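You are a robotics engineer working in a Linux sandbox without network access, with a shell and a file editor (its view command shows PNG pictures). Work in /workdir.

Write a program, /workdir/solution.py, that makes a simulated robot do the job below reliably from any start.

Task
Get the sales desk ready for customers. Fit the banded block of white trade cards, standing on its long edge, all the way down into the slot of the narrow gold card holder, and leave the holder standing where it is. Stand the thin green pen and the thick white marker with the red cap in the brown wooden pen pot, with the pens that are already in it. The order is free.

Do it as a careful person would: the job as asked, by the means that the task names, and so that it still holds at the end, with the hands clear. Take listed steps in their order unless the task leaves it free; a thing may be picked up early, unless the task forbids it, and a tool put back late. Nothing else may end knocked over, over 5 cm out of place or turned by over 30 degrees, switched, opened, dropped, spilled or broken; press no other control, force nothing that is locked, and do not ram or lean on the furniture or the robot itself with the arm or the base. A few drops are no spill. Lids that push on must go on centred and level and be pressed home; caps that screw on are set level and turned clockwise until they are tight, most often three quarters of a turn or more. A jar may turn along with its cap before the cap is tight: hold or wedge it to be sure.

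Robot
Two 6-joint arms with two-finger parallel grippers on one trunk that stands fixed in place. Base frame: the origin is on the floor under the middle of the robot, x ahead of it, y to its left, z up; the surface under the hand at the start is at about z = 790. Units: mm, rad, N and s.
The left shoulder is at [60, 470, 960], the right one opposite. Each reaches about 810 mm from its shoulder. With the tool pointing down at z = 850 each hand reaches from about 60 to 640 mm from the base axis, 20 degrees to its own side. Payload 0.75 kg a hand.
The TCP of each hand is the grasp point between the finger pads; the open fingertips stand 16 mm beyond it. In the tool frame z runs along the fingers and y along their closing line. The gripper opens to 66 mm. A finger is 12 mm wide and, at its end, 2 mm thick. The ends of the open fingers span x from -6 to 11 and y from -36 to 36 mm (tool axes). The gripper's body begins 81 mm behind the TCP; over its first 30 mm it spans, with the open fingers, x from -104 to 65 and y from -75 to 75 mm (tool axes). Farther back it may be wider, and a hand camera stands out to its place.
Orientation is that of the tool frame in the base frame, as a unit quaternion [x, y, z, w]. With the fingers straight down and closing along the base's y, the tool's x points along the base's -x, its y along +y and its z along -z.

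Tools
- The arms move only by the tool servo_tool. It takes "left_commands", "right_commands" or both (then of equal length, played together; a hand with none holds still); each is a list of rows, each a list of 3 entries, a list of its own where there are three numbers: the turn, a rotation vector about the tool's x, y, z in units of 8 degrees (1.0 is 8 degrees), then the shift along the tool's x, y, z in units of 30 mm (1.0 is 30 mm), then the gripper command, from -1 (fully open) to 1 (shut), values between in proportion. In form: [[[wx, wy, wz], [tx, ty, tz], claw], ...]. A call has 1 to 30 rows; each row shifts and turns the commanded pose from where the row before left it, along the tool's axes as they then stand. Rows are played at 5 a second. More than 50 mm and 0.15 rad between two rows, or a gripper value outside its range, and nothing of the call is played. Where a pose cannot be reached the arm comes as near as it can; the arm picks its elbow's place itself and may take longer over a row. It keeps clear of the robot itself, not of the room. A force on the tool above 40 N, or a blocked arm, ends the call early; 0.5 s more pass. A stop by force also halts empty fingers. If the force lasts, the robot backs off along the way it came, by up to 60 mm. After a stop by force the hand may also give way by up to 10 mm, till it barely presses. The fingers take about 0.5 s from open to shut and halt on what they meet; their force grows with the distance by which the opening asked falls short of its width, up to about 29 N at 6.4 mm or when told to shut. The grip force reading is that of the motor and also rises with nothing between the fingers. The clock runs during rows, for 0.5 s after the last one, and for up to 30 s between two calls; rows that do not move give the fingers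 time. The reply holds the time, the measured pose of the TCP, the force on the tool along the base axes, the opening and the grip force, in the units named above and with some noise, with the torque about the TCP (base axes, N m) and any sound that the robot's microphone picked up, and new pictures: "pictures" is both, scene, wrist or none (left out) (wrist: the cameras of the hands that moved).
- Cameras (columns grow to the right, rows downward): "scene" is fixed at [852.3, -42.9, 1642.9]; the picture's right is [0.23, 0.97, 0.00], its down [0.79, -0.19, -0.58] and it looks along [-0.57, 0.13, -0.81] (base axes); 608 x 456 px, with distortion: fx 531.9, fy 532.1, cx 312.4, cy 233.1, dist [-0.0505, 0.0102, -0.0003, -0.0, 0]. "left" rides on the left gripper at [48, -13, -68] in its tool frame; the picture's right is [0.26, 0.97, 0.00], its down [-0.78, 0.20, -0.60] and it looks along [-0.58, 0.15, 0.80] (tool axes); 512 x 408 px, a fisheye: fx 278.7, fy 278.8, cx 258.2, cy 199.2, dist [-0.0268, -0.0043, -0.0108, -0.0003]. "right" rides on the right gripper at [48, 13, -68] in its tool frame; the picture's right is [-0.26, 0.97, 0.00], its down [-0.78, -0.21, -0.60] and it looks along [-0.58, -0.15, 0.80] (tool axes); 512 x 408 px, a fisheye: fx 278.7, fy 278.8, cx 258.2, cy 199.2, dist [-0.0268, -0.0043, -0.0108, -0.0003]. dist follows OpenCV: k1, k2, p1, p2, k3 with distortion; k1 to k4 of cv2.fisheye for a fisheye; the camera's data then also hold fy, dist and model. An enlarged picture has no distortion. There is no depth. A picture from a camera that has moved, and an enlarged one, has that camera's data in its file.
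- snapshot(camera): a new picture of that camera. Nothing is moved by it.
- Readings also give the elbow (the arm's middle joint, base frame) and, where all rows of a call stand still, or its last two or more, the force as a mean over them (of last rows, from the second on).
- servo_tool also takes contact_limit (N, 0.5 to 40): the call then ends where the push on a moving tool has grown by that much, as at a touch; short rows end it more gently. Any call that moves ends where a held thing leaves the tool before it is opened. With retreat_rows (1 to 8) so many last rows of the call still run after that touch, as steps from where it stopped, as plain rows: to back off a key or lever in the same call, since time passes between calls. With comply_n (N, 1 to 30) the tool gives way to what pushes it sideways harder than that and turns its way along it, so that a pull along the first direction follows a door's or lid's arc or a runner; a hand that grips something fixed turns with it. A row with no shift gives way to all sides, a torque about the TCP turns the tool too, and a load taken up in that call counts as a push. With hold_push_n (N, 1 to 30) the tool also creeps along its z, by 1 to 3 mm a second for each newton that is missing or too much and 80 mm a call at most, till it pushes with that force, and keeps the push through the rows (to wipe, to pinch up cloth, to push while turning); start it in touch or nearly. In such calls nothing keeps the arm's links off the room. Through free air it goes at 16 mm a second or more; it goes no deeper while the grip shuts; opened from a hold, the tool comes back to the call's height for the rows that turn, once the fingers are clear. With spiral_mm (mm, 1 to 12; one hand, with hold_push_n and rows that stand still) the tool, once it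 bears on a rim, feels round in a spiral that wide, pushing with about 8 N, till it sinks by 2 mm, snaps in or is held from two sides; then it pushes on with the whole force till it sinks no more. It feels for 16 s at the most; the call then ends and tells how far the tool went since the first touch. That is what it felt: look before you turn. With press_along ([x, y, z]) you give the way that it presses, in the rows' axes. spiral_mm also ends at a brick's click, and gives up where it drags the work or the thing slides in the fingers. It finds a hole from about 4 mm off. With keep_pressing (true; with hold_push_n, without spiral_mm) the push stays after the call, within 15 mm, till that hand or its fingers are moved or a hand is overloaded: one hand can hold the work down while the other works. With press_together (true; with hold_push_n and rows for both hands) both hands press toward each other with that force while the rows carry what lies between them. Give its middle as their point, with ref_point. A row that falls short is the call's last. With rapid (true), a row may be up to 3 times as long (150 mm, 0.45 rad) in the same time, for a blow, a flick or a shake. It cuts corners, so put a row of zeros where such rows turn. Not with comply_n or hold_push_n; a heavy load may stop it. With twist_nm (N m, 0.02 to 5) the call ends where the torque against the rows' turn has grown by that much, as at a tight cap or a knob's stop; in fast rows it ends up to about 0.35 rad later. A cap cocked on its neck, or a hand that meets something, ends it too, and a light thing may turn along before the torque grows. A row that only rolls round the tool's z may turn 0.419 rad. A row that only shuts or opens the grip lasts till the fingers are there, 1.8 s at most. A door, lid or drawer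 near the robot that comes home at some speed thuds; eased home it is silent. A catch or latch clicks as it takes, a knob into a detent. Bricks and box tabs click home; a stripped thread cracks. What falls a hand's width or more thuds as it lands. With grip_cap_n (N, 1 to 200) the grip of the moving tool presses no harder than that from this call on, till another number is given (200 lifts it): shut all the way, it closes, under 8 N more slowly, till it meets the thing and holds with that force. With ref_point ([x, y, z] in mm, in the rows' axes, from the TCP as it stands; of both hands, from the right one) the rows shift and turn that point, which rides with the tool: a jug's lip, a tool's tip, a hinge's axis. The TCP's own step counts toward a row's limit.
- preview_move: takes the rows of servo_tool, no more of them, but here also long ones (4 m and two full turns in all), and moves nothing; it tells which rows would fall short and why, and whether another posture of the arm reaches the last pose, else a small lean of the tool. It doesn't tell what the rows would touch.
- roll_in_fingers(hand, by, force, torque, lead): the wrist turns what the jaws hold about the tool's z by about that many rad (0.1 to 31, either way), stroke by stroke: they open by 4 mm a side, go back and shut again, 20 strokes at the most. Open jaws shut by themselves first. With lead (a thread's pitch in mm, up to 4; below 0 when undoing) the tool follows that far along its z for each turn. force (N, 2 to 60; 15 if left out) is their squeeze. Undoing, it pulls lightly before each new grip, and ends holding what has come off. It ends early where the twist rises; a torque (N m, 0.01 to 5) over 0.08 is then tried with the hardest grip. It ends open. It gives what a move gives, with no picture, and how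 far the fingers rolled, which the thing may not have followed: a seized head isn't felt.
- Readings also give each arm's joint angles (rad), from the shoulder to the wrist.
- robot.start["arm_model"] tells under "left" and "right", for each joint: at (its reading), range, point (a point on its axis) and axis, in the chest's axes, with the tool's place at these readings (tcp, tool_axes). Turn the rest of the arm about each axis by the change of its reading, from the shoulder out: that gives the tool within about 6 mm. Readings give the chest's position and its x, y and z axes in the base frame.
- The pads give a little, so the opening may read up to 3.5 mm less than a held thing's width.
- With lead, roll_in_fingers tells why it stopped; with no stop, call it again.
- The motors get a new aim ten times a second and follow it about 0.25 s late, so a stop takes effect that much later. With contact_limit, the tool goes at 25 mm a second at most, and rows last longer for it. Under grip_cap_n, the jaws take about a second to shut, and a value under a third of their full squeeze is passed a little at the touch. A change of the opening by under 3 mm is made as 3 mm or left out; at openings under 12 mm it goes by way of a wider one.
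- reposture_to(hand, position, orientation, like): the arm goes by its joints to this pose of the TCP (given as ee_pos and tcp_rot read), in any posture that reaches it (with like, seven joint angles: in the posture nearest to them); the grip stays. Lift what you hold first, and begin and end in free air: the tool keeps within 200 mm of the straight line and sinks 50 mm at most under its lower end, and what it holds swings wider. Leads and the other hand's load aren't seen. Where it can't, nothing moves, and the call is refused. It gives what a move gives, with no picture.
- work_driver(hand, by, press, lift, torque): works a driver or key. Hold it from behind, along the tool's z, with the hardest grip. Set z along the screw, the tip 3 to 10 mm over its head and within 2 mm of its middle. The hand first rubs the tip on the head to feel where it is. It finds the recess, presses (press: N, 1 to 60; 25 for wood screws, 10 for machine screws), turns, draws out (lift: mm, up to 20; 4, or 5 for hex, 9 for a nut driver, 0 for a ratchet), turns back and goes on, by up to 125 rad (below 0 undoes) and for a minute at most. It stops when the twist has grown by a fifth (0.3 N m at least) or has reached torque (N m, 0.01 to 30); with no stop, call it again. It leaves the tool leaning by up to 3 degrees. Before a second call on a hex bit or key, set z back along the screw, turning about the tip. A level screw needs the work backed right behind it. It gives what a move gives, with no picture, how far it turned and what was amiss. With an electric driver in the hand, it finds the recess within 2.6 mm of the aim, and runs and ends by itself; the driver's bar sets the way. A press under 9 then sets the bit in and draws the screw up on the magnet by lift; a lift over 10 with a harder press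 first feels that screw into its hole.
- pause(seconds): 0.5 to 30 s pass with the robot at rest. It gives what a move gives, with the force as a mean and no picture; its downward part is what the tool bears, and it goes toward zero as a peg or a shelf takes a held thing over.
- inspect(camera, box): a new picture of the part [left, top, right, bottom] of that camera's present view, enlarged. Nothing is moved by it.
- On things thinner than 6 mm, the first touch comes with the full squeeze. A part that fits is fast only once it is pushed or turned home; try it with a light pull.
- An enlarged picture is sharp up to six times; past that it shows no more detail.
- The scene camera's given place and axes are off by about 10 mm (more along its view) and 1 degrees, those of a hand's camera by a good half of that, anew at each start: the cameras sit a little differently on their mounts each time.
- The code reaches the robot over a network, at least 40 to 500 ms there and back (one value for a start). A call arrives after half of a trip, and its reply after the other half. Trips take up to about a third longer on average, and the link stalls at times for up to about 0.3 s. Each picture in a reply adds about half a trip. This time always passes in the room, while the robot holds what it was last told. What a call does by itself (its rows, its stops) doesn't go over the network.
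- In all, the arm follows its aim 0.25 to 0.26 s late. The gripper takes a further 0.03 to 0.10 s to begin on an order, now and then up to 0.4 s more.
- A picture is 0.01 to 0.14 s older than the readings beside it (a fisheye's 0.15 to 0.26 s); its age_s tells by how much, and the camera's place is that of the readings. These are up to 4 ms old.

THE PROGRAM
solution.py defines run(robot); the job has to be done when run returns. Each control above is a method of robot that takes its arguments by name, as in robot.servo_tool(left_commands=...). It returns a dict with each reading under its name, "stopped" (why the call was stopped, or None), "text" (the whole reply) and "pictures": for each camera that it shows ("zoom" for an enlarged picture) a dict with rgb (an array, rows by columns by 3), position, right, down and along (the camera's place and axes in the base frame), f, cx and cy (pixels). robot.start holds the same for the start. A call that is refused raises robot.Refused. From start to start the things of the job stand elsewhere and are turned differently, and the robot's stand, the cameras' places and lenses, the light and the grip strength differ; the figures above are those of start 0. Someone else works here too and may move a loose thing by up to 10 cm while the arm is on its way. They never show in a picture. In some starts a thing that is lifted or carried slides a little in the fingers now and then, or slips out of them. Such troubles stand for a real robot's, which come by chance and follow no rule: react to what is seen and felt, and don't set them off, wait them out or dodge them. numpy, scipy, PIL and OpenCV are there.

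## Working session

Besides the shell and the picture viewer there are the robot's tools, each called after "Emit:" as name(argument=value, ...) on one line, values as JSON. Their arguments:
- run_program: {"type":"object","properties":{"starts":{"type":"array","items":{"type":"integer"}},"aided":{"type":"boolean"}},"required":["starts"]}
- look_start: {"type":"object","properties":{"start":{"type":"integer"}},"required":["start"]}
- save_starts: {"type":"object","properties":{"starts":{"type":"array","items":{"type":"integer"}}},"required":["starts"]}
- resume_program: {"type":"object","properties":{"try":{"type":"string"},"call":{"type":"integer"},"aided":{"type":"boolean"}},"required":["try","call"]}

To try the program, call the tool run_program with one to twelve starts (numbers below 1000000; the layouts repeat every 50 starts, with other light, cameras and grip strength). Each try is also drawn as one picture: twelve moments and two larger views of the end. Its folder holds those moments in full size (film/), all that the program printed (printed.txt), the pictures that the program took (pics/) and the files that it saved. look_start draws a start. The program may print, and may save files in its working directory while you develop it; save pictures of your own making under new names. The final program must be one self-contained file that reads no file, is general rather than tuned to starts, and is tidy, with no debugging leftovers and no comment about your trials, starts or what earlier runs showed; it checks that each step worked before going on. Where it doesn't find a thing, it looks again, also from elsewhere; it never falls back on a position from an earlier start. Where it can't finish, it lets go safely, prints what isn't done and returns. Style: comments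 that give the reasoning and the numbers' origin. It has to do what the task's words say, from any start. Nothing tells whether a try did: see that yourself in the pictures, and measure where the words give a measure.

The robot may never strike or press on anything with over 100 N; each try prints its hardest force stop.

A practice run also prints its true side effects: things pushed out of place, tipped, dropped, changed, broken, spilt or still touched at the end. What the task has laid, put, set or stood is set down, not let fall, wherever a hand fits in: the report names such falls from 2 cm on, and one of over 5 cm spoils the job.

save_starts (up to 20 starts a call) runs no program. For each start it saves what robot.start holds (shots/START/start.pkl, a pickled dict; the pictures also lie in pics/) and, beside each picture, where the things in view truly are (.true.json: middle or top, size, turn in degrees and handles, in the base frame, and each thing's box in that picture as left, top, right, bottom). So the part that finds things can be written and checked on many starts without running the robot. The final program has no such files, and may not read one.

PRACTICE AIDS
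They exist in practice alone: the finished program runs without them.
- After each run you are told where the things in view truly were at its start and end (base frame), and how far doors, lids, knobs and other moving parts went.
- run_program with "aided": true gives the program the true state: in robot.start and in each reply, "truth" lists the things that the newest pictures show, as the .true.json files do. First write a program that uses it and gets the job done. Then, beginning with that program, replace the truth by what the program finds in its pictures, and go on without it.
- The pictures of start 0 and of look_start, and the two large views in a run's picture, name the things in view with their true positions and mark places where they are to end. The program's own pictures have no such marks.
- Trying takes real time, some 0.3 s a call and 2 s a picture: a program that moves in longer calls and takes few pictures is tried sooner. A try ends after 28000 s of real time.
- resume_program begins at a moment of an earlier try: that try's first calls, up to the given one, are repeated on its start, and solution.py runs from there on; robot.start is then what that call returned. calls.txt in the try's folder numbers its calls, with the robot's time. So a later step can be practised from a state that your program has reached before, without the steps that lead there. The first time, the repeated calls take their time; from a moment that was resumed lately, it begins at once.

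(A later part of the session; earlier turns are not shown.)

```bash
cd /workdir; cat src/50_rig.py src/60_planner.py
```

```text
# ---------------------------------------------------------------------------------------------------
# Arms and cameras
# ---------------------------------------------------------------------------------------------------

OPEN = 66.0
# How far each joint's command has to lead before it moves against its friction. The shoulder has most.
FRICTION = np.array([0.12, 0.8, 0.2, 0.15, 0.12, 0.12]) * DEG


def hand_solid(gap):
    """What a hand hides from a camera: the fingers, made a little stouter, and the body."""
    fingers = [(finger(side, max(gap - 2, 0), 62) * [1.1, 1.03, 1] + [0, 0, 1], "dark") for side in (-1, 1)]
    return Solid(fingers + [(box((-104, 40), (-30, 30), (-200, -81)), "dark"),
                            (box((-25, 25), (-75, 75), (-125, -81)), "dark")])


def hand_balls(gap):
    """Balls (x, y, z, radius) that cover a hand. Those of the body stand 5 mm or more outside it."""
    balls = []
    for depth, side in itertools.product((1, 4, 8, 13, 20, 28, 38, 50, 65), (-1, 1)):
        inner, outer = 0.3 + 0.076 * depth, 1.7 + 0.4 * depth
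        radius = (outer - inner) / 2
        balls += [(x, side * (gap / 2 + inner + radius), 16 - depth, radius)
                  for x in np.linspace(-2 - 0.32 * depth + radius, 8 + 0.21 * depth - radius, 3)]
    balls += [(x, y, -98, 22) for x, y in grid(np.linspace(-87, 48, 5), np.linspace(-58, 58, 5))]
    return np.array(balls + [(50, 0, -82, 30), (-20, 0, -150, 70), (0, 0, -205, 55)])


def resample(chain, postures):
    """Postures along a path through `postures`, one for each row, which slow down toward every corner."""
    path = []
    for a, b in zip(postures, postures[1:]):
        shares = np.linspace(0, 1, 61)
        tools = chain.tool(a + shares[:, None] * (b - a))
        turns = np.linalg.norm(np.diff(tools[:, :3, :3], axis=0), axis=(1, 2)) / np.sqrt(2)
        lengths = np.maximum(np.linalg.norm(np.diff(tools[:, :3, 3], axis=0), axis=1), 270 * turns)
        lengths = np.r_[0, np.cumsum(np.maximum(lengths, 2.5 * abs(b - a).max()) + 1e-6)]
        # Steps grow from 8 to 30 mm (or 0.11 rad), well inside what a row may do.
        rate = 1 / np.minimum(30, 8 + 0.5 * np.minimum(lengths, lengths[-1] - lengths))
        rows = np.r_[0, np.cumsum(np.diff(lengths) * (rate[1:] + rate[:-1]) / 2)]
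        count = int(rows[-1]) + 1
        path += [a + share * (b - a) for share in np.interp(np.arange(1, count + 1) * rows[-1] / count, rows, shares)]


class Arm:
    """Moves one hand by its true pose, as the survey knows it."""

    def __init__(self, rig, side):
        self.rig, self.side, self.chain = rig, side, rig.survey.chains[side]
        self.play = rig.survey.play()
        self.aim = self.reading()  # the commanded pose, which the rows move on from
        self.way = np.zeros(6)  # in which direction each joint last moved
        self.claw = -1.0

    def reading(self):
        return from_quaternion(self.rig.reply[f"{self.side}_tcp_rot"], self.rig.reply[f"{self.side}_ee_pos"])

    def joints(self):
        return np.array(self.rig.reply[f"{self.side}_joint angles"])[Chain.REAL]

    def gap(self):
        return self.rig.reply[f"{self.side}_finger_gap"]

    def error(self):
        return self.rig.survey.error(self.side, self.joints(), self.play)

    def posture(self):
        return self.joints() + self.error()

    def pose(self):
        return self.chain.tool(self.posture())

    def command(self, poses):
        """Lead the commanded pose through `poses`."""
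        for first in range(0, len(poses), 30):
            rows = []
            for pose in poses[first:first + 30]:
                step = untwist(inverse(self.aim) @ pose)
                rows.append([(step[:3] / (8 * DEG)).tolist(), (step[3:] / 30).tolist(), self.claw])
                self.aim = pose
            stopped = self.rig.call("servo_tool", **{f"{self.side}_commands": rows})["stopped"]
            if stopped:
                self.aim, self.way = self.reading(), np.zeros(6)
                raise Setback(f"the {self.side} arm was stopped: {stopped}")

    def grip(self, gap):
        self.claw = float(np.clip(1 - 2 * gap / OPEN, -1, 1))
        self.command([self.aim] * 3)

    def travel(self, postures):
        """Go through free air along true postures."""
        goals = [q - self.rig.survey.error(self.side, q) for q in postures]
        path = resample(self.chain, [self.chain.nearest(self.aim, self.joints()), *goals])
        self.play = self.rig.survey.play()
        self.command([*line(self.aim, self.chain.tool(path[0]), 30), *self.chain.tool(path[1:])])
        self.way = np.sign(path[-1] - path[-2]) if len(path) > 1 else np.zeros(6)
        if abs(self.joints() - goals[-1]).max() > 0.5:
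            # Passing a straight wrist, the arm may have chosen the flipped posture.
            self.rig.call("reposture_to", hand=self.side, position=self.aim[:3, 3].tolist(),
                          orientation=to_quaternion(self.aim), like=np.insert(goals[-1], 2, 0).tolist())
            self.way = np.zeros(6)
        if apart(self.aim, self.reading())[0] > 25:
            self.aim = self.reading()  # more than sag and friction: the command isn't where it was thought

    def slide(self, target, step=6.0):
        """Move straight to a true pose, from wherever the hand has come to rest."""
        start = last = self.posture()
        command, first_way, path = self.chain.nearest(self.aim, self.joints()), self.way, []
        for pose in line(self.pose(), target, step):
            posture = self.chain.nearest(pose, last)
            self.way = np.where(abs(posture - last) > 0.05 * DEG, np.sign(posture - last), self.way)
            path.append(command + posture - start + FRICTION * (self.way - first_way))
            last = posture
        poses = [self.aim, *self.chain.tool(np.array(path))]
        self.command([pose for a, b in zip(poses, poses[1:]) for pose in line(a, b, 30)])

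    def settle(self, target, tolerance=1.2, tries=6):
        """Correct until the hand is at the target; an angle counts by what it does 70 mm away."""
        for attempt in range(tries + 1):
            distance, angle = apart(self.pose(), target)
            if max(distance, 70 * angle) < tolerance or attempt == tries or (attempt > 1 and distance > 12):
                return distance
            self.slide(target)

    def lower(self, target):
        """Go down to a target in stages, back on the line after each, and ease into the last 3 mm."""
        for stage in line(self.pose(), shift(z=3) @ target, 30):
            self.slide(stage)
            if self.settle(shift(z=min(self.pose()[2, 3] - stage[2, 3], 3)) @ stage, 2.0, 3) > 7:
                raise Setback(f"the {self.side} hand is held up on its way down")
        return self.settle(target, 1.0, 4)


class Rig:
    """The two arms, the three cameras and the survey that ties them together."""

    def __init__(self, robot):
        self.robot, self.reply, self.at_rest = robot, robot.start, True
        self.survey = Survey({side: Chain(side, robot.start) for side in SIDES})
        self.arms = {side: Arm(self, side) for side in SIDES}
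        self.cameras, self.desk_colours, self.first_views = {}, {}, {}
        for source in ("scene", *SIDES):
            picture = robot.start["pictures"][source]
            pose = shift(*picture["position"])
            left, _, right = np.linalg.svd(np.transpose([picture[axis] for axis in ("right", "down", "along")]))
            pose[:3, :3] = left @ right
            if source == "scene":
                self.cameras[source] = self.survey.frame(pose, spread(1.6, (12, 12, 20)))
            else:
                mount = inverse(self.arms[source].reading()) @ pose
                self.cameras[source] = self.survey.frame(mount, spread(0.7, 6), source)
            self.first_views[source] = self.develop(source, picture)

    def call(self, name, **arguments):
        try:
            reply = getattr(self.robot, name)(**arguments)
        except self.robot.Refused as refusal:
            raise Setback(f"{name} was refused: {refusal}") from refusal
        if "left_ee_pos" in reply:
            self.reply = reply
        if name in ("servo_tool", "reposture_to"):
            self.at_rest = False
        return reply

    def rest(self):
        """The arms creep on for half a second after a move, and a fisheye picture is up to 0.26 s old."""
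        if not self.at_rest:
            self.call("pause", seconds=0.7)
            self.at_rest = True

    def stances(self):
        return {side: Stance(arm.joints(), arm.play) for side, arm in self.arms.items()}

    def pose(self, frame, stances=None):
        return self.survey.locate(frame, stances or self.stances())[0]

    def develop(self, source, picture):
        view = View(source, picture, self.stances())
        colour = view.desk_colour(self.pose(self.cameras[source]), self.desk_colours.get(source))
        self.desk_colours.setdefault(source, colour)
        view.classify(colour)
        return view

    def snapshot(self, source):
        self.rest()
        return self.develop(source, self.call("snapshot", camera=source)["pictures"][source])

    def zoom(self, source, points):
        """An enlarged picture of the part of a camera's view that holds `points` (in the camera's frame)."""
        self.rest()
        whole = self.first_views[source]
        pixels = whole.pixels(points)
        low, high = np.maximum(pixels.min(0), 0), np.minimum(pixels.max(0), whole.size - 1)
        if (high - low).max() > 260:
            return self.snapshot(source)
        half = max((high - low).max() / 2, 40)  # six times is as far as enlarging helps
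        middle = np.clip((low + high) / 2, half, whole.size - 1 - half)
        corners = [int(value) for value in (*(middle - half), *(middle + half))]
        return self.develop(source, self.call("inspect", camera=source, box=corners)["pictures"]["zoom"])


# ---------------------------------------------------------------------------------------------------
# Clearances, routes, grasps and places
# ---------------------------------------------------------------------------------------------------

FAR = 40.0  # clearances aren't worked out beyond this

# A box with rounded edges. With `ring`, its x is the distance from a circle of that radius: a tube.
Obstacle = namedtuple("Obstacle", "pose half rounding ring")
# Poses to choose from, each with a cost. Grasps are poses of the tool in the thing's frame.
Options = namedtuple("Options", "poses costs")
# The tool's pose at the touch, the height from which it comes down, and the posture up there.
Move = namedtuple("Move", "cost side tool height posture")
Plan = namedtuple("Plan", "cost pick grasp width put last")


def block_obstacle(pose, corners):
    low, high = corners.min(0), corners.max(0)
    return Obstacle(pose @ shift(*(low + high) / 2), (high - low) / 2, 0, 0)


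def rod_obstacle(a, b, radius):
    return Obstacle(along((a + b) / 2, b - a), np.array([np.linalg.norm(b - a) / 2, 0, 0]), radius, 0)


def along(point, direction):
    """The pose at a point whose x axis has that direction."""
    x, y, z = direction
    return planar(*point[:2], np.arctan2(y, x)) @ shift(z=point[2]) @ turn("y", -np.arctan2(z, np.hypot(x, y)))


def clearance(poses, balls, obstacles, floor=DESK):
    """For each pose, the least distance of the balls that it carries from the obstacles and the floor."""
    result = np.empty(len(poses))
    for first in range(0, len(poses), 2000):
        points = apply(poses[first:first + 2000].astype(np.float32), balls[:, :3].astype(np.float32))
        gaps = np.minimum(points[..., 2] - balls[:, 3] - floor, FAR)
        x, y, z = np.moveaxis(points, -1, 0).copy()
        for pose, half, rounding, ring in obstacles:
            size = abs(pose[:3, :3]) @ (half + [ring, ring, 0]) + rounding + FAR + balls[:, 3:]
            near = (abs(x - pose[0, 3]) < size[:, 0]) & (abs(y - pose[1, 3]) < size[:, 1])
            near = np.nonzero(near & (z < pose[2, 3] + size[:, 2]))
            local = apply(inverse(pose), points[near])
            if ring:
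                local[:, 0], local[:, 1] = np.hypot(local[:, 0], local[:, 1]) - ring, 0
            outside = abs(local) - half
            distance = np.linalg.norm(np.maximum(outside, 0), axis=1) + np.minimum(outside.max(1), 0)
            gaps[near] = np.minimum(gaps[near], distance - rounding - balls[near[1], 3])
        result[first:first + 2000] = gaps.min(1)
    return result


def tightness(gaps):
    """The cost of a clearance. Things are placed to about 2 mm, so 9 mm are plenty and 1 mm is the least."""
    return np.where(gaps > 1, 16 * ramp(gaps, 9, 0) ** 2, np.inf)


def carried(pose, balls):
    return np.c_[apply(pose, balls[:, :3]), balls[:, 3]]


def find_route(arm, goal, balls, obstacles):
    """The shortest of some joint paths to a posture that is clear: straight, or raised and drawn in."""
    start, chain = arm.posture(), arm.chain
    # Leaning the shoulder back lifts the hand; bending the elbow with it draws the hand in.
    lifts = [np.array([0, -back, bend * back, 0, 0, 0])
             for back, bend in itertools.product((0.1, 0.2, 0.35, 0.55, 0.8), (0, 0.5, 1))]
    routes = [[start, goal]] + [[start, (start + goal) / 2 + lift, goal] for lift in lifts]
    routes += [[start, start + a, goal + b, goal] for a, b in itertools.product([np.zeros(6), *lifts], repeat=2)]
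    weights = np.array([1, 1, 0.7, 0.3, 0.3, 0.2])
    best, best_excess = None, -np.inf
    for route in sorted(routes, key=lambda r: np.linalg.norm(np.diff(r, axis=0) * weights, axis=1).sum()):
        if (np.array(route[1:]) < chain.low + 0.02).any() or (np.array(route[1:]) > chain.high - 0.02).any():
            continue
        tools = chain.tool(np.vstack([np.linspace(a, b, 4 + int(abs(b - a).max() / 0.03))
                                      for a, b in zip(route, route[1:])]))
        gaps = clearance(tools, balls, obstacles)
        gone = np.r_[0, np.cumsum(np.linalg.norm(np.diff(tools[:, :3, 3], axis=0), axis=1))]
        # At speed the hand is up to 20 mm off its path. Near its ends the path is as tight as they are.
        needed = np.minimum(25, np.minimum(gaps[0] + 0.15 * gone, gaps[-1] + 0.15 * (gone[-1] - gone)) - 2)
        excess = (gaps - needed).min()
        if excess > best_excess:
            best, best_excess = route, excess
        if excess >= 0:
            break
    if best_excess < -10:
        raise Setback(f"no clear way for the {arm.side} arm")
    return best[1:]


def rate(chain, tools, height, balls, obstacles, backing=False):
    """Cost of coming straight down by `height` to each tool pose, and the posture at the top."""
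    (_, low), (postures, high) = chain.solve(tools), chain.solve(shift(z=height) @ tools)
    both = np.maximum(low, high)
    costs, postures = both.min(1), postures[np.arange(len(tools)), both.argmin(1)]
    checks = [(shift(z=z), np.eye(4)) for z in np.linspace(0, height, 2 + int(height / 40))]
    checks += [(np.eye(4), shift(z=-z)) for z in (20, 45) if backing]
    worst = np.zeros(len(tools))
    for before, after in checks:
        open_ = np.isfinite(costs + worst)
        # The fingertips are meant to reach the desk, so for this purpose it lies 9 mm lower.
        gaps = clearance(before @ tools[open_] @ after, balls, obstacles, DESK - 9)
        worst[open_] = np.maximum(worst[open_], tightness(gaps))
    return costs + worst, postures


def pinch(point, tilt, flip, depth):
    """The tool pose, closing along y, whose fingertips reach `depth` past a point; tilt 0 is from above.

    The middle of the fingertips lies 3 mm along the tool's x.
    """
    return shift(*point) @ turn("y", tilt) @ turn("z", flip) @ turn("x", np.pi) @ shift(-3, 0, depth - 16)


class Kind:
    """How one sort of thing lies, is gripped and is put in its place."""

    name = home = None
    rests = ()  # its poses on a level surface, the usual one first
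    yaws = circle(15)
    height = 45.0  # from how high it is lowered into its place
    balls = None

    def grasps(self, rest):
        """Options for a thing that lies in `rest`, with the width that each grips."""
        raise NotImplementedError

    def places(self):
        """Options for its pose in the frame of the thing that it goes into."""
        raise NotImplementedError


class Cards(Kind):
    name, home = "cards", "holder"
    rests = (shift(z=27),)
    height, entry = HOLDER_TOP + 10, HOLDER_TOP + 2
    balls = np.c_[np.vstack([grid((-45, 45), (-10, 10), np.linspace(-27, 27, 10)),
                             grid(np.linspace(-30, 30, 5), (-10, 10), (-27, 0, 27))]), np.zeros(70)]

    def grasps(self, rest):
        # The fingers reach 15 mm down the faces, which keeps them 15 mm above the holder's low walls.
        # A tilted hand grips toward the end on its own side, so that its body clears the block.
        poses, costs = [], []
        for tilt, flip in itertools.product(around(50, 10) * DEG, (0, np.pi)):
            poses.append(pinch((20 * np.sin(tilt), 0, 17), tilt, flip, 5))
            costs.append(2 * (tilt / (45 * DEG)) ** 2)
        return Options(np.array(poses), np.array(costs)), 20.0

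    def places(self):
        # Out at the end of an arm's reach, the block has to go in leaning; let go, it rights itself.
        lean, side, drop, flip = grid(around(20, 4) * DEG, around(10, 1), (0, 7, 14), (0, np.pi)).T
        lowest = 27 * np.cos(lean) + 10 * abs(np.sin(lean))
        poses = shift(0, side, HOLDER_FLOOR + lowest + drop) @ turn("x", lean) @ turn("z", flip)
        return Options(poses, abs(lean) / (3 * DEG) + 1.0 * drop)


class Pen(Kind):
    """A round thing with its length along x. `ends` are (x, cost) of the grips that let it hang down."""

    home = "pot"
    height, entry = 162.0, POT_RIM + 5  # the former lifts the foot 15 mm over the tops of the pens in the pot

    def __init__(self, name, radius, ends):
        self.name, self.radius, self.ends, self.rests = name, radius, ends, (shift(z=radius),)
        self.length = 2 * SHAPES[name].high[0]
        spots = np.linspace(-1, 1, 17) * (self.length / 2 - radius)
        self.balls = np.c_[spots, np.zeros((17, 2)), np.full(17, radius)]

    def grasps(self, rest):
        poses, costs = [], []
        for (x, cost), tilt, flip in itertools.product([*self.ends, (0, 0)], around(45, 15) * DEG, (0, np.pi)):
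            # The lower corner of the 10 mm wide fingertips stops half a millimetre over the desk.
            depth = (self.radius - 0.5 - 5 * abs(np.sin(tilt))) / np.cos(tilt)
            poses.append(pinch((x, 0, 0), tilt, flip, depth))
            costs.append(cost + 1.5 * (tilt / (45 * DEG)) ** 2 + 3 * ramp(depth, 4, 1))
        return Options(np.array(poses), np.array(costs)), 2 * self.radius

    def places(self):
        # Upright or leaning a little outward, as it will stand once it is let go.
        poses, costs = [], []
        for azimuth, out, lean, drop, end in itertools.product(
                circle(10), POT_INSIDE - self.radius - np.array([4.5, 7, 10, 15]), (0, 2 * DEG), (3, 10), (-1, 1)):
            poses.append(turn("z", azimuth) @ shift(out, 0, POT_FLOOR + drop) @ turn("y", lean)
                         @ shift(z=self.length / 2) @ turn("y", end * np.pi / 2))
            costs.append(0.2 * drop - lean / (3 * DEG))
        return Options(np.array(poses), np.array(costs))


KINDS = (Cards(), Pen("marker", 8.7, ((-57, 0), (55, 0.5))), Pen("pen", 5.0, ((-51, 0), (47, 3))))
PICK_HEIGHT = 45.0
PICK_ROOM, RELEASE_ROOM = 24.0, 7.0  # by how much the fingers open wider than the thing
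RELAY_COST = 7.0


class Planner:
    """Finds the cheapest way to bring one thing home, with stops on the desk to change the grasp."""

    def __init__(self, kind, chains, obstacles, home, free_spots):
        self.kind, self.chains, self.obstacles, self.free_spots = kind, chains, obstacles, free_spots
        poses, costs = kind.places()
        poses = home @ poses
        for z in np.linspace(0, kind.height, 4):
            costs = costs + tightness(clearance(shift(z=z) @ poses, kind.balls, obstacles, 0)) * (1 if z == 0 else 0.1)
        if isinstance(kind, Pen):
            # Keep the best few places, spread round the pot; at each the hand may face any way.
            sector = np.round(np.arctan2(*(poses[:, :2, 3] - home[:2, 3]).T) / (20 * DEG)) + 100 * (poses[:, 2, 0] > 0)
            keep = [k for s in np.unique(sector) for k in sorted(np.flatnonzero(sector == s), key=costs.__getitem__)[:2]]
            poses = (poses[keep][:, None] @ turn("x", circle(10))).reshape(-1, 4, 4)
            costs = np.repeat(costs[keep], len(circle(10)))
        self.places = Options(poses[np.isfinite(costs)], costs[np.isfinite(costs)])

    def best(self, side, options, grasps, height, gap, backing):
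        """For each grasp, the best move to one of the thing's poses in `options`."""
        tools = options.poses[None] @ grasps[:, None]
        costs, postures = rate(self.chains[side], tools.reshape(-1, 4, 4), height, hand_balls(gap), self.obstacles,
                               backing)
        costs = costs.reshape(len(grasps), -1) + options.costs
        postures = postures.reshape(len(grasps), -1, 6)
        return [Move(costs[g, k], side, tools[g, k], height, postures[g, k]) for g, k in enumerate(costs.argmin(1))]

    def homings(self, side, grasps, width):
        if not len(self.places.costs):
            raise Setback(f"there is no room in the {self.kind.home}")
        return self.best(side, self.places, grasps, self.kind.height, width + RELEASE_ROOM / 2, True)

    def stations(self):
        """Poses on the bare desk, each with the cost of bringing the thing home from there."""
        kind, rest = self.kind, self.kind.rests[0]
        spots, costs = self.free_spots()
        poses = (shift(*spots.T, DESK)[:, None] @ turn("z", kind.yaws) @ rest).reshape(-1, 4, 4)
        room = clearance(poses, kind.balls, self.obstacles, 0)
        costs = np.repeat(costs, len(kind.yaws)) + 3 * ramp(room, FAR, 20) + RELAY_COST
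        poses, costs = poses[room > 20], costs[room > 20]
        grasps, width = kind.grasps(rest)
        onward = np.full(len(poses), np.inf)
        for side in SIDES:
            homing = grasps.costs + [move.cost for move in self.homings(side, grasps.poses, width)]
            for g in np.argsort(homing)[:8]:
                if np.isfinite(homing[g]):
                    picking, _ = rate(self.chains[side], poses @ grasps.poses[g], PICK_HEIGHT,
                                      hand_balls(width + PICK_ROOM), self.obstacles)
                    onward = np.minimum(onward, picking + homing[g])
        keep = np.argsort(costs + onward)[:min(600, np.isfinite(onward).sum())]
        return Options(poses[keep], (costs + onward)[keep])

    def onward(self, side, grasps, width, stations):
        """For each grasp, the best move of the hand that holds the thing so, and whether that is the last."""
        moves = [(move, True) for move in self.homings(side, grasps, width)]
        if stations is not None and len(stations.costs):
            stops = self.best(side, stations, grasps, PICK_HEIGHT, width + PICK_ROOM, False)
            moves = [min(direct, (stop, False), key=lambda each: each[0].cost) for direct, stop in zip(moves, stops)]
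        return moves

    def pick(self, pose, rest, sides=SIDES):
        """The best pick of the thing at `pose`, the width that it grips, and the move that is to follow."""
        grasps, width = self.kind.grasps(rest)
        # A hand that leans sideways reaches farther. The thing turns to match the fingers as they shut.
        leans = around(20, 5) * DEG
        leaning = Options(pose @ turn("x", leans), abs(leans) / (2.5 * DEG))
        picks = {side: self.best(side, leaning, grasps.poses, PICK_HEIGHT, width + PICK_ROOM, False) for side in sides}
        plans = [Plan(np.inf, None, None, None, None, None)]
        for relay in (False, True):
            stations = self.stations() if relay else None
            for side in sides:
                usable = [g for g, move in enumerate(picks[side]) if np.isfinite(move.cost)]
                puts = self.onward(side, grasps.poses[usable], width, stations) if usable else []
                plans += [Plan(picks[side][g].cost + grasps.costs[g] + put.cost, picks[side][g], grasps.poses[g],
                               width, put, last) for g, (put, last) in zip(usable, puts)]
            best = min(plans, key=lambda plan: plan.cost)
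            if best.cost < RELAY_COST + 9:
                break
        if not np.isfinite(best.cost):
            raise Setback(f"no hand can bring the {self.kind.name} to the {self.kind.home}")
        return best
```

```bash
cd /workdir; cat src/70_scout.py
```

```text
# ---------------------------------------------------------------------------------------------------
# Finding and measuring the things
# ---------------------------------------------------------------------------------------------------

# The part of the desk that the hands can work on, in steps that are half as wide as the thinnest thing.
SEARCH_AREA = grid(np.arange(250, 720, 5), np.arange(-520, 420, 5))


class Thing:
    """Its frame is None while it is lost. `rest` is its pose on the plane in which it is free to move."""

    def __init__(self, name, rests=(np.eye(4),)):
        self.name, self.shape, self.rests = name, SHAPES[name], rests
        self.frame, self.rest = None, rests[0]


class Scout:
    def __init__(self, rig):
        self.rig, self.survey = rig, rig.survey
        self.things = {name: Thing(name) for name in ("holder", "pot")}
        self.things.update({kind.name: Thing(kind.name, kind.rests) for kind in KINDS})
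        self.wide_views = list(rig.first_views.values())
        self.pot_views = []  # each with the frame that the pot had then
        self.monitor = None

    def pose(self, name):
        return self.rig.pose(self.things[name].frame)

    def expect(self, thing, pose, rest, degrees, millimetres, side=None, loose=1):
        """Start afresh from a guess that is this good within the plane of `rest`, and tight across it."""
        axes = abs(rest[:3, :3].T)
        sigmas = spread(axes @ [0.3 * loose, 0.3 * loose, degrees], axes @ [millimetres, millimetres, 0.4 * loose])
        thing.frame, thing.rest = self.survey.frame(pose, sigmas, side), rest

    def cover(self, source, thing, stances=None):
        """A test for points in a camera's frame: does a hand or another thing hide them?"""
        stances = stances or self.rig.stances()
        camera = self.rig.pose(self.rig.cameras[source], stances)
        solids = [(other.shape, self.rig.pose(other.frame, stances))
                  for other in self.things.values() if other.frame and other is not thing]
        for side, arm in self.rig.arms.items():
            joints, play = stances[side]
            solids.append((hand_solid(arm.gap()), arm.chain.tool(joints + self.survey.error(side, joints, play))))
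        if self.monitor is not None:
            solids.append((SHAPES["monitor"], self.monitor))
        solids = [(solid, inverse(pose) @ camera) for solid, pose in solids]
        return lambda points: np.any([solid.cast(pose[:3, 3], apply(pose, points))[0] < 0.997
                                      for solid, pose in solids], axis=0)

    def exposed(self, source, shape, pose, hidden):
        """The share of a shape's template that a camera can see."""
        points, layers, weights = shape.template(inverse(pose)[:3, 3])
        seen, whole = apply(pose, points), self.rig.first_views[source]
        return weights[(layers < len(PAINTS)) & whole.shows(whole.pixels(seen)) & (seen[:, 2] > 20) & ~hidden(seen)].sum()

    def measure(self, thing, source, reach=None, strict=False):
        """Look at a thing where it is expected. True: measured. False: it isn't there. None: can't tell."""
        rig, shape, camera = self.rig, thing.shape, self.rig.cameras[source]
        rig.rest()
        pose, sigmas = self.survey.expect(camera, thing.frame, rig.stances())
        hidden = self.cover(source, thing)
        exposed = self.exposed(source, shape, pose, hidden)
        if exposed < 0.2:
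            return None
        turning = abs(thing.rest[2, :3]) @ sigmas[:3]
        swing = 10 * DEG if reach else min(3 * turning + 4 * DEG, 35 * DEG)
        reach = reach or min(3 * sigmas[3:].max() + 7, 70)
        margin = 0.7 * reach + (45 if thing.name == "pot" else 5)  # the pens in the pot are wanted too
        view = rig.zoom(source, apply(pose, grid(*zip(shape.low - margin, shape.high + margin))))
        plane = pose @ inverse(thing.rest)
        yaws = [0.0] if thing.name == "pot" else around(swing, 4 * DEG)
        spots = grid(around(reach, 3), around(reach, 3))
        score, x, y, yaw = view.search(shape, plane, thing.rest, spots, yaws, 3, 2)[0]
        found = plane @ planar(x, y, yaw) @ thing.rest
        fit = None
        if score > (0.5 if strict else 0.4) * exposed - 0.15 * (1 - exposed):
            doubt = np.minimum(1.5 * sigmas, spread(3, 15)) + spread(0.4, 1.5)
            fits = [view.fit(shape, start, doubt, hidden, window)
                    for start, window in ((found, 5), (found, 2.5), (found, 1.2), (pose, 2.5))]
            fit = max((fit for fit in fits if fit), key=lambda fit: fit.share * fit.count ** 0.3, default=None)
        return self.accept(thing, view, fit, score, exposed, strict, (x, y, yaw), sigmas[3:].max(), turning)

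    def accept(self, thing, view, fit, score, exposed, strict, move, shifting, turning):
        camera = self.rig.cameras[view.source]
        if fit is None or fit.share < (0.55 if strict else 0.45) or fit.count < 25:
            return False if exposed > 0.5 and score < 0.3 * exposed else None
        sighting = self.survey.sighting(camera, thing.frame, view.stances, fit)
        moved = np.hypot(*move[:2]) > 3 * shifting + 3 or abs(move[2]) > 3 * turning + 4 * DEG
        if moved and self.survey.surprise(sighting) > 40:
            pose = self.survey.local(thing.frame) @ inverse(thing.rest) @ planar(*move) @ thing.rest
            self.expect(thing, pose, thing.rest, 6, 15, thing.frame.side)
            sighting = sighting._replace(thing=thing.frame)
        self.survey.add(sighting)
        if thing.name == "pot":
            self.pot_views.append((view, thing.frame))
        return True

    def hunt(self, thing, view):
        """Search a whole picture for a thing on the desk, and take a closer look at the best candidates."""
        plane = inverse(self.rig.pose(self.rig.cameras[view.source], view.stances)) @ shift(z=DESK)
        yaws = [0.0] if thing.name == "pot" else circle(10)
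        candidates = []
        for rest in thing.rests:
            spots = view.likely(thing.shape, plane, rest, SEARCH_AREA)
            if len(spots):
                candidates += [(*found, rest) for found in view.search(thing.shape, plane, rest, spots, yaws, 5, 6)]
        for score, x, y, yaw, rest in sorted(candidates, key=lambda each: -each[0])[:4]:
            if score > 0.2:
                self.expect(thing, shift(z=DESK) @ planar(x, y, yaw) @ rest, rest, 10, 60)
                if self.measure(thing, view.source, reach=12, strict=True):
                    return True
        thing.frame = None
        return False

    def look(self, source):
        view = self.rig.snapshot(source)
        self.wide_views.append(view)
        return view

    def measure_fingers(self, side):
        """The open fingers in the first picture tell where on the hand its camera sits."""
        view, camera = self.rig.first_views[side], self.rig.cameras[side]
        frame = self.survey.frame(np.eye(4), spread(0.01, 0.01), side)
        pose, sigmas = self.survey.expect(camera, frame, view.stances)

        def beyond_tips(points):
            return apply(inverse(pose), points)[:, 2] < -12

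        starts = [pose @ shift(x, y) for x, y in grid((-7, 0, 7), (-7, 0, 7))]
        fits = [view.fit(FINGERS, start, sigmas, beyond_tips, 7) for start in starts]
        fit = max((fit for fit in fits if fit), key=lambda fit: fit.count, default=None)
        if fit and fit.share > 0.4:
            self.survey.add(self.survey.sighting(camera, frame, view.stances, fit))

    def shade(self, views, points, paints):
        """For each point, the strongest that any of the views shows one of these paints at it."""
        result = np.zeros(len(points))
        for view, place in views:
            seen = apply(inverse(self.rig.pose(self.rig.cameras[view.source], view.stances)) @ place, points)
            pixels = view.pixels(seen)
            values = sum(sample(view.colours[PAINT[paint]], pixels[None])[0] for paint in paints)
            result = np.maximum(result, values * view.shows(pixels) * (seen[:, 2] > 20))
        return result

    def pot_pens(self):
        """Rods, in the pot's frame, wherever a pen may lean on its rim.

        A pen stands 12 mm from the middle and leans out at 11 degrees. Where any picture shows the pale
        background through that place, there is none.
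        """
        azimuths, heights = circle(3), np.array([125, 132, 139, 146])
        rays = turn("z", azimuths)
        points = apply(rays, np.c_[12 + 0.194 * (heights - POT_FLOOR), np.zeros(4), heights]).reshape(-1, 3)
        views = [(view, self.survey.local(frame)) for view, frame in self.pot_views]
        taken = (self.shade(views, points, ("desk", "white")).reshape(-1, 4) > 0.5).sum(1) < 2
        # A pen is 16 degrees wide up there, so its middle is at least 6 degrees from free space.
        middles = np.all([np.roll(taken, k) for k in (-2, -1, 0, 1, 2)], axis=0)
        middles |= np.all([np.roll(taken, k) for k in (-1, 0, 1)], axis=0) & ~np.any(
            [np.roll(middles, k) for k in (-2, -1, 0, 1, 2)], axis=0)
        return [apply(ray, [[12, 0, 11], [39, 0, 150]]) for ray in rays[middles]]

    def free_spots(self):
        """Places with bare desk all round them, each with a cost that keeps away from the desk's edges."""
        xs, ys = np.arange(200, 760, 10), np.arange(-500, 400, 10)
        spots = grid(xs, ys)
        views = [(view, np.eye(4)) for view in self.wide_views]
        bare = self.shade(views, np.c_[spots, np.full(len(spots), DESK)], ("desk",)).reshape(len(xs), -1) > 0.5
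        # Specks of desk colour elsewhere go; holes (things, glints) are filled.
        bare = binary_fill_holes(cv2.morphologyEx(bare.astype(np.uint8), cv2.MORPH_OPEN, np.ones((3, 3), np.uint8)))
        inland = 10 * cv2.distanceTransform(np.pad(bare, 1).astype(np.uint8), cv2.DIST_L2, 5)[1:-1, 1:-1].ravel()
        keep = (inland >= 85) & (spots[:, 0] % 30 == 0) & (spots[:, 1] % 30 == 0) & (abs(spots[:, 1]) < 220)
        return spots[keep], 3 * ramp(inland[keep], 130, 85)

    def fixtures(self):
        """What stands about besides the things: the monitor, the robot's stand, the goods behind the pot."""
        obstacles = [block_obstacle(np.eye(4), box((-300, 190), (-700, 700), (0, 900)))]
        pot = self.things["pot"].frame
        if pot:
            behind = shift(*self.survey.local(pot)[:3, 3])
            obstacles.append(block_obstacle(behind, box((50, 400), (70, 600), (0, 400))))
            self.monitor = behind @ shift(117, -450)
        if self.monitor is not None:
            obstacles += [block_obstacle(self.monitor, corners) for corners, _ in SHAPES["monitor"].parts]
        return obstacles

    def obstacles(self, without=None):
        obstacles = self.fixtures()
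        for name, thing in self.things.items():
            if not thing.frame or thing.frame.side or name == without:
                continue
            pose = self.pose(name)
            if name == "holder":
                obstacles += [block_obstacle(pose, corners) for corners in HOLDER_PARTS[:5]]
            elif name == "pot":
                half = np.array([POT_OUTSIDE - POT_INSIDE, 0, POT_RIM]) / 2
                obstacles.append(Obstacle(pose @ shift(z=half[2]), half, 0, POT_INSIDE + half[0]))
                obstacles += [rod_obstacle(*apply(pose, ends), 5.5) for ends in self.pot_pens()]
            elif name == "cards":
                obstacles.append(block_obstacle(pose, thing.shape.corners))
            else:
                radius = thing.shape.high[1]
                obstacles.append(Obstacle(pose, np.array([thing.shape.high[0] - radius, 0, 0]), radius, 0))
        return obstacles
```

```bash
cd /workdir; cat src/80_job.py src/dev_tail.py dev/build.sh
```

```text
# ---------------------------------------------------------------------------------------------------
# The job
# ---------------------------------------------------------------------------------------------------

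# Where an idle hand waits and watches: on its own side, over everything on the desk, short of the monitor.
WAITING = {"left": (290, 360, 1040), "right": (290, -360, 1040)}
DESK_MIDDLE = np.array([480.0, 0.0, DESK])


class Job:
    def __init__(self, robot):
        self.rig = Rig(robot)
        self.scout, self.survey, self.arms = Scout(self.rig), self.rig.survey, self.rig.arms
        self.things = self.scout.things
        self.random = np.random.default_rng(0)
        self.done = set()

    # Getting about

    def obstacles(self, side, without=None):
        """All that the hand of `side` has to keep off, the other arm included."""
        other = self.arms[OTHER[side]]
        _, _, elbow, _, wrist, _, tool = other.chain.frames(other.posture())
        return self.scout.obstacles(without) + [rod_obstacle(*apply(tool, [[-15, 0, -70], [-15, 0, -130]]), 100),
                                                rod_obstacle(wrist[:3, 3], elbow[:3, 3], 60)]

    def unknown_ground(self):
        """While things are lost, the hands keep above the height that those could have."""
        heights = [160 if name == "pot" else 60 for name, thing in self.things.items() if not thing.frame]
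        return [block_obstacle(shift(z=DESK), box((0, 900), (-900, 900), (0, max(heights))))] if heights else []

    def go(self, side, posture, load=None, careful=False):
        arm = self.arms[side]
        balls = hand_balls(arm.gap())
        if load:
            balls = np.vstack([balls, carried(self.survey.local(self.things[load.name].frame), load.balls)])
        if abs(arm.posture() - posture).max() > 3 * DEG:
            arm.travel(find_route(arm, posture, balls, self.obstacles(side) + careful * self.unknown_ground()))

    def mount(self, side):
        return self.survey.local(self.rig.cameras[side])

    def wait(self, side, target=DESK_MIDDLE):
        """Take an empty hand to its waiting place, with `target` in the part of its view that the fingers leave."""
        arm = self.arms[side]
        yaw, pitch = grid(around(120, 5) * DEG, np.arange(0, 70, 5) * DEG).T
        tools = shift(*WAITING[side]) @ turn("z", yaw) @ turn("y", np.pi - pitch)
        postures, costs = arm.chain.solve(tools)
        sights = unit(apply(inverse(tools @ self.mount(side)), target))
        costs = 0.05 * costs[:, 0] + np.linalg.norm(sights - unit(np.array([0, -0.25, 1])), axis=1)
        if abs(arm.posture() - postures[costs.argmin(), 0]).max() > 8 * DEG:
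            self.go(side, postures[costs.argmin(), 0], careful=True)
        if arm.gap() < OPEN - 3:
            arm.grip(OPEN)

    def viewpoints(self, side, target, nearest, farthest):
        """Random clear postures from which a hand's camera has a point in the free part of its view."""
        count, uniform = 1500, self.random.uniform
        tools = (turn("z", uniform(-np.pi, np.pi, count)) @ turn("y", np.pi + uniform(-0.7, 1.0, count))
                 @ turn("x", uniform(-0.5, 0.5, count)))
        sights = unit(np.c_[uniform(-0.2, 0.2, count), uniform(-0.45, -0.05, count), np.ones(count)])
        sights = apply(self.mount(side), sights * uniform(nearest, farthest, (count, 1)))
        tools[:, :3, 3] = target - np.einsum("nij,nj->ni", tools[:, :3, :3], sights)
        postures, costs = self.arms[side].chain.solve(tools)
        keep = (costs[:, 0] < 2) & (abs(postures[:, 0, 3]) < 1.3) & (tools[:, 2, 3] > DESK + 105)
        gaps = clearance(tools[keep], hand_balls(OPEN), self.obstacles(side) + self.unknown_ground())
        return postures[keep, 0][gaps > 35][:80]

    # Surveying

    def study(self, side, name, views):
        """Measure a thing from the postures in which the survey is least sure what the camera will see."""
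        arm, thing, seen = self.arms[side], self.things[name], 0
        for _ in range(views + 3):
            if seen == views:
                break
            self.find(thing)
            target = apply(self.scout.pose(name), thing.shape.middle)
            best, best_worth = None, 0
            for posture in self.viewpoints(side, target, 150 + thing.shape.radius / 2, 330):
                stances = {**self.rig.stances(), side: Stance(posture - arm.error(), arm.play)}
                pose, sigmas = self.survey.expect(self.rig.cameras[side], thing.frame, stances)
                exposed = self.scout.exposed(side, thing.shape, pose, self.scout.cover(side, thing, stances))
                worth = np.linalg.norm(sigmas[3:]) * exposed ** 3 / (4 + np.linalg.norm(posture - arm.posture()))
                if worth > best_worth:
                    best, best_worth = posture, worth
            if best is None:
                break
            self.go(side, best, careful=True)
            result = self.scout.measure(thing, side)
            seen += bool(result)
            if result is False and not self.scout.measure(thing, "scene"):
                thing.frame = None
            if result and name == "holder" and self.things["cards"].frame:
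                self.scout.measure(self.things["cards"], side)
        return seen

    def find(self, thing):
        """Search for a lost thing: with the fixed camera, from the waiting places, then from close by."""
        if thing.frame:
            return
        for side in SIDES:
            self.wait(side)
        if any(self.scout.hunt(thing, self.scout.look(source)) for source in ("scene", *SIDES)):
            return
        for y, x in itertools.product((250, 60, -130, -330), (400, 570)):
            side = "left" if y > 0 else "right"
            postures = self.viewpoints(side, np.array([x, y, DESK]), 280, 380)
            if len(postures):
                self.wait(OTHER[side])
                self.go(side, postures[abs(postures - self.arms[side].posture()).sum(1).argmin()], careful=True)
                if self.scout.hunt(thing, self.scout.look(side)):
                    return
        raise Setback(f"the {thing.name} can't be found")

    def prepare(self):
        for side in SIDES:
            self.scout.measure_fingers(side)
        for thing in self.things.values():
            self.scout.hunt(thing, self.rig.first_views["scene"])
        for name in ("pot", "holder"):
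            self.find(self.things[name])
        for side in SIDES:
            self.wait(OTHER[side])
            self.study(side, "holder", 4)
            if side == "left":
                self.study(side, "pot", 3)
        self.wait("right")

    def confirm(self, thing, sources):
        """Measure a thing with these cameras. If it has been moved, they search for it."""
        results = [self.scout.measure(thing, source) for source in sources]
        if any(results):
            return True
        if False in results:
            return any(self.scout.hunt(thing, self.scout.look(source)) for source in sources)
        return False

    # Picking and putting

    def planner(self, kind):
        self.find(self.things[kind.home])
        return Planner(kind, self.survey.chains, self.scout.obstacles(kind.name), self.scout.pose(kind.home),
                       self.scout.free_spots)

    def pick(self, kind):
        thing = self.things[kind.name]
        for _ in range(4):
            self.find(thing)
            before = self.scout.pose(kind.name)
            plan = self.planner(kind).pick(before, thing.rest)
            side, arm = plan.pick.side, self.arms[plan.pick.side]
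            self.wait(OTHER[side], plan.put.tool[:3, 3])
            self.go(side, plan.pick.posture)
            if not (self.confirm(thing, [side]) or thing.frame and self.confirm(thing, ["scene", OTHER[side]])):
                thing.frame = None
                continue
            distance, angle = apart(before, self.scout.pose(kind.name))
            if distance < 10 and angle < 6 * DEG:
                break
        else:
            raise Setback(f"the {kind.name} is never where it was last seen")
        tool = self.scout.pose(kind.name) @ inverse(before) @ plan.pick.tool
        arm.grip(plan.width + PICK_ROOM)
        arm.settle(shift(z=PICK_HEIGHT - 8) @ tool, 2.5, 3)
        arm.lower(tool)
        arm.grip(0)
        self.rig.rest()
        # The fingers centre the thing and square it to themselves; only its place between them is as it lay.
        offset = untwist(inverse(arm.pose()) @ tool)
        self.take(thing, side, twist(offset * [0, 1, 0, 1, 0, 1]) @ inverse(plan.grasp), plan.width)
        self.check_grip(thing)
        arm.slide(shift(z=PICK_HEIGHT) @ arm.pose())
        return plan

    def take(self, thing, side, pose, width):
        """From now on the thing rides on a hand, free to slide and turn between the fingertips."""
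        thing.width = width
        self.scout.expect(thing, pose, turn("x", np.pi / 2) @ shift(-3, 0, -10) @ pose, 4, 3, side, loose=2)

    def check_grip(self, thing):
        # The pads give, so the opening may read up to 3.5 mm less than the width.
        if not -4.5 < self.arms[thing.frame.side].gap() - thing.width < 3:
            raise Setback(f"the {thing.name} isn't in the fingers")

    def measure_held(self, thing, sources):
        """The grasp as it is now: the thing may have slid since it was last seen."""
        self.check_grip(thing)
        side = thing.frame.side
        self.take(thing, side, self.survey.local(thing.frame), thing.width)
        if not any([self.scout.measure(thing, source) for source in sources]):
            raise Setback(f"the {thing.name} can't be seen in the fingers")
        return inverse(self.survey.local(thing.frame))

    def put(self, kind, plan=None):
        """Bring the thing in the hand home, or to a stop on the way. Returns whether it was the former."""
        thing, home = self.things[kind.name], self.things[kind.home]
        side = thing.frame.side
        arm, watchers = self.arms[side], ["scene", OTHER[side]]
        grasp = inverse(self.survey.local(thing.frame))
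        move, last = (plan.put, plan.last) if plan else (None, None)
        for _ in range(4):
            if move is None:
                planner = self.planner(kind)
                move, last = planner.onward(side, grasp[None], thing.width, planner.stations())[0]
                if not np.isfinite(move.cost):
                    raise Setback(f"there is no place for the {kind.name}")
            base = self.scout.pose(kind.home) if last else np.eye(4)
            place = inverse(base) @ move.tool @ inverse(grasp)
            self.go(side, move.posture, kind)
            self.check_grip(thing)
            if last and not self.confirm(home, watchers):
                home.frame = None
                raise Setback(f"the {kind.home} can't be seen")
            grasp = self.measure_held(thing, [side, *watchers])
            base = self.scout.pose(kind.home) if last else base
            distance, angle = apart(move.tool, base @ place @ grasp)
            if distance < 9 and angle < 4 * DEG:
                break
            move = None
        else:
            raise Setback(f"the {kind.name} keeps sliding")
        arm.settle(shift(z=move.height) @ base @ place @ grasp, 2.0, 4)
        if last:
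            # Just outside the opening, look once more.
            arm.lower(shift(z=kind.entry) @ base @ place @ grasp)
            grasp = self.measure_held(thing, [side, *watchers])
            base = self.scout.pose(kind.home)
            arm.settle(shift(z=kind.entry) @ base @ place @ grasp, 1.2, 4)
        if arm.lower(base @ place @ grasp) > 5:
            raise Setback(f"the {kind.name} doesn't go all the way down")
        self.check_grip(thing)
        left_at = self.scout.pose(kind.name)
        arm.grip(thing.width + (RELEASE_ROOM if last else PICK_ROOM))
        self.rig.rest()
        if last:
            self.scout.expect(thing, left_at, inverse(shift(*left_at[:3, 3])) @ left_at, 6, 5, loose=12)
        else:
            self.scout.expect(thing, base @ place, kind.rests[0], 5, 4)
        arm.slide(arm.pose() @ shift(z=-45))
        arm.slide(shift(z=30) @ arm.pose())
        return last

    def is_home(self, kind):
        thing = self.things[kind.name]
        for side in SIDES:
            self.wait(side, self.scout.pose(kind.home)[:3, 3])
        if kind.name == "cards":
            self.confirm(thing, ["scene", *SIDES])
            print(untwist(inverse(self.scout.pose("holder")) @ self.scout.pose("cards")))
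        else:
            for source in ("scene", *SIDES):
                self.scout.measure(self.things["pot"], source)
        return True

    def recover(self, kind):
        """After a setback: get any empty hand up and out of the way, and forget a thing that it has lost."""
        thing = self.things[kind.name]
        self.rig.rest()
        holder = thing.frame and thing.frame.side
        if holder and self.arms[holder].gap() < thing.width - 4.5:
            thing.frame = holder = None
        for side, arm in self.arms.items():
            if side != holder and arm.claw > 0.9:
                arm.grip(max(arm.gap(), 15) + RELEASE_ROOM)
            low = DESK + 100 - arm.pose()[2, 3]
            if low > 0:
                arm.slide(shift(z=min(low, 70)) @ arm.pose())

    def work(self):
        self.prepare()
        for kind in KINDS:
            thing = self.things[kind.name]
            for _ in range(5):
                try:
                    plan = None if thing.frame and thing.frame.side else self.pick(kind)
                    if self.put(kind, plan) and self.is_home(kind):
                        self.done.add(kind.name)
                        break
                except Setback as setback:
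                    print(f"{kind.name}: {setback}")
                    self.recover(kind)
        for side in SIDES:
            self.wait(side)


def run(robot):
    Job(robot).work()


# ======================= practice only =======================
import os, pickle, signal, sys, time, traceback
np.set_printoptions(precision=1, suppress=True, linewidth=200)
_NAMES = {'holder': 'card holder', 'pot': 'pen pot', 'cards': 'banded trade cards', 'pen': 'pen', 'marker': 'marker pen'}
_LOG, _T0, _TXT = [], time.time(), open('dev.txt', 'w')
_STATE = {'n': 0, 'ov': 0, 'truth': None, 't': 0}
def _say(*a):
    print(f"[{_STATE['n']} {_STATE['t']:.0f}s]", *a, file=_TXT, flush=True)
class _Stop(BaseException):
    pass
class _Spy:
    def __init__(s, robot):
        s._r, s.start, s.Refused = robot, robot.start, robot.Refused
        _LOG.append(('start', {}, s._pack(robot.start)))
    def _pack(s, r):
        r = dict(r)
        r['pictures'] = {k: {**p, 'rgb': cv2.imencode('.png', p['rgb'])[1]} for k, p in (r.get('pictures') or {}).items()}
        return r
    def __getattr__(s, name):
        def f(**k):
            _STATE['n'] += 1
            if _STATE['n'] > 1500 or time.time() - _T0 > 3000: raise _Stop()
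            try: r = getattr(s._r, name)(**k)
            except s.Refused as e:
                _LOG.append((name, k, str(e))); _say('REFUSED', name, e); raise
            _LOG.append((name, k, s._pack(r)))
            _STATE['t'] = r.get('t', _STATE['t'])
            if r.get('truth') and r.get('pictures'): _STATE['truth'] = r['truth']
            if r.get('stopped'): _say('STOPPED', name, r['stopped'])
            return r
        return f
def _true(name):
    for t in _STATE['truth'] or []:
        if t['name'] == _NAMES[name] and 'centre' in t and not (name == 'pen' and t['size'][2] > 145 and t['size'][1] < 11.5): return t
def _wrapm(cls, name, after):
    old = getattr(cls, name)
    def new(self, *a, **k):
        r = old(self, *a, **k); after(self, r, *a, **k); return r
    setattr(cls, name, new)
def _accept(self, r, thing, view, fit, score, exposed, strict, move, shifting, turning):
    _STATE['ov'] += 1; txt = ''
    im = view.rgb.astype(np.uint8).copy()
    if fit:
        for x, y in view.pixels(apply(fit.pose, thing.shape.edges(inverse(fit.pose)[:3, 3])[0])):
            if abs(x) < 2000 and abs(y) < 2000: cv2.circle(im, (int(x * 16), int(y * 16)), 10, (0, 255, 255), -1, cv2.LINE_AA, 4)
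        txt = f'share {fit.share:.2f} n {fit.count}'
    if r:
        s = self.survey.sightings[-1]; m = self.survey.residual(s)[0]; P = self.pose(thing.name); c = apply(P, thing.shape.middle)
        txt += f' res {m @ s.weight @ m:.0f} f{thing.frame.block.start} at {c} yaw {np.degrees(np.arctan2(P[1, 0], P[0, 0])):.0f}'
        t = _true(thing.name)
        if t: txt += f" err {c - t['centre']}"
    os.makedirs('ov', exist_ok=True); cv2.imwrite(f"ov/{_STATE['ov']:03d}.jpg", im[..., ::-1])
    _say(f"#{_STATE['ov']} {thing.name}/{view.source}", r, f'sc {score:.2f}/{exposed:.2f} mv {np.hypot(*move[:2]):.0f},{move[2] / DEG:.0f} sg {shifting:.1f}', txt)
_wrapm(Scout, 'accept', _accept)
def _desc(m):
    R = m.tool[:3, :3]
    return f"{m.side[0]} {m.cost:.1f} p{m.tool[:3, 3].round()} tilt{np.degrees(np.arccos(-R[2, 2])):.0f} hd{np.degrees(np.arctan2(R[1, 2], R[0, 2])):.0f} q{np.degrees(m.posture[3:]).round()}"
_wrapm(Planner, 'pick', lambda s, r, *a, **k: _say('PLAN', s.kind.name, f'{r.cost:.1f}', _desc(r.pick), '| HOME' if r.last else '| relay', _desc(r.put)))
_wrapm(Arm, 'lower', lambda s, r, t: _say('lowered', s.side, (s.pose() - t)[:3, 3], f'{apart(s.pose(), t)[1] / DEG:.1f}deg F', s.rig.reply[s.side + '_ft_force']))
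_wrapm(Arm, 'grip', lambda s, r, g: g < 60 and _say('grip', s.side, f'{g:.0f} ->', s.gap()))
_wrapm(Scout, 'hunt', lambda s, r, t, v: r or _say('hunt failed', t.name, v.source))
_wrapm(Job, 'prepare', lambda s, r: _say('POTPENS', [round(np.degrees(np.arctan2(e[1, 1], e[1, 0]))) % 360 for e in s.scout.pot_pens()], 'spots', len(s.scout.free_spots()[0]),
       *[f'\n   {a} off {s.survey.values[s.survey.offsets[a]] / DEG} mount {s.mount(a)[:3, 3]}' for a in SIDES]))
_print = print
def print(*a, **k):
    _print(*a, **k)
    if 'file' not in k: _print(f"[{_STATE['n']}] PRINT", *a, file=_TXT, flush=True)
_run = run
def run(robot):
    def alarm(*a): raise _Stop()
    try: signal.signal(signal.SIGALRM, alarm); signal.alarm(3300)
    except Exception as e: _say('no alarm', e)
    try: _run(_Spy(robot))
    except BaseException:
        _say(traceback.format_exc()); _print('EXCEPTION', traceback.format_exc()[-400:])
    finally:
        _say('END real', round(time.time() - _T0), 'cpu', round(time.process_time()))
        pickle.dump(_LOG, open('log.pkl', 'wb'))
#!/bin/bash
cd /workdir
cat src/[0-9]*.py > dev/sol.py
if [ "$1" = dev ]; then cat dev/sol.py src/dev_tail.py ${2:+src/$2} > solution.py; elif [ "$1" = final ]; then cp dev/sol.py solution.py; fi
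python3 -m py_compile dev/sol.py
```

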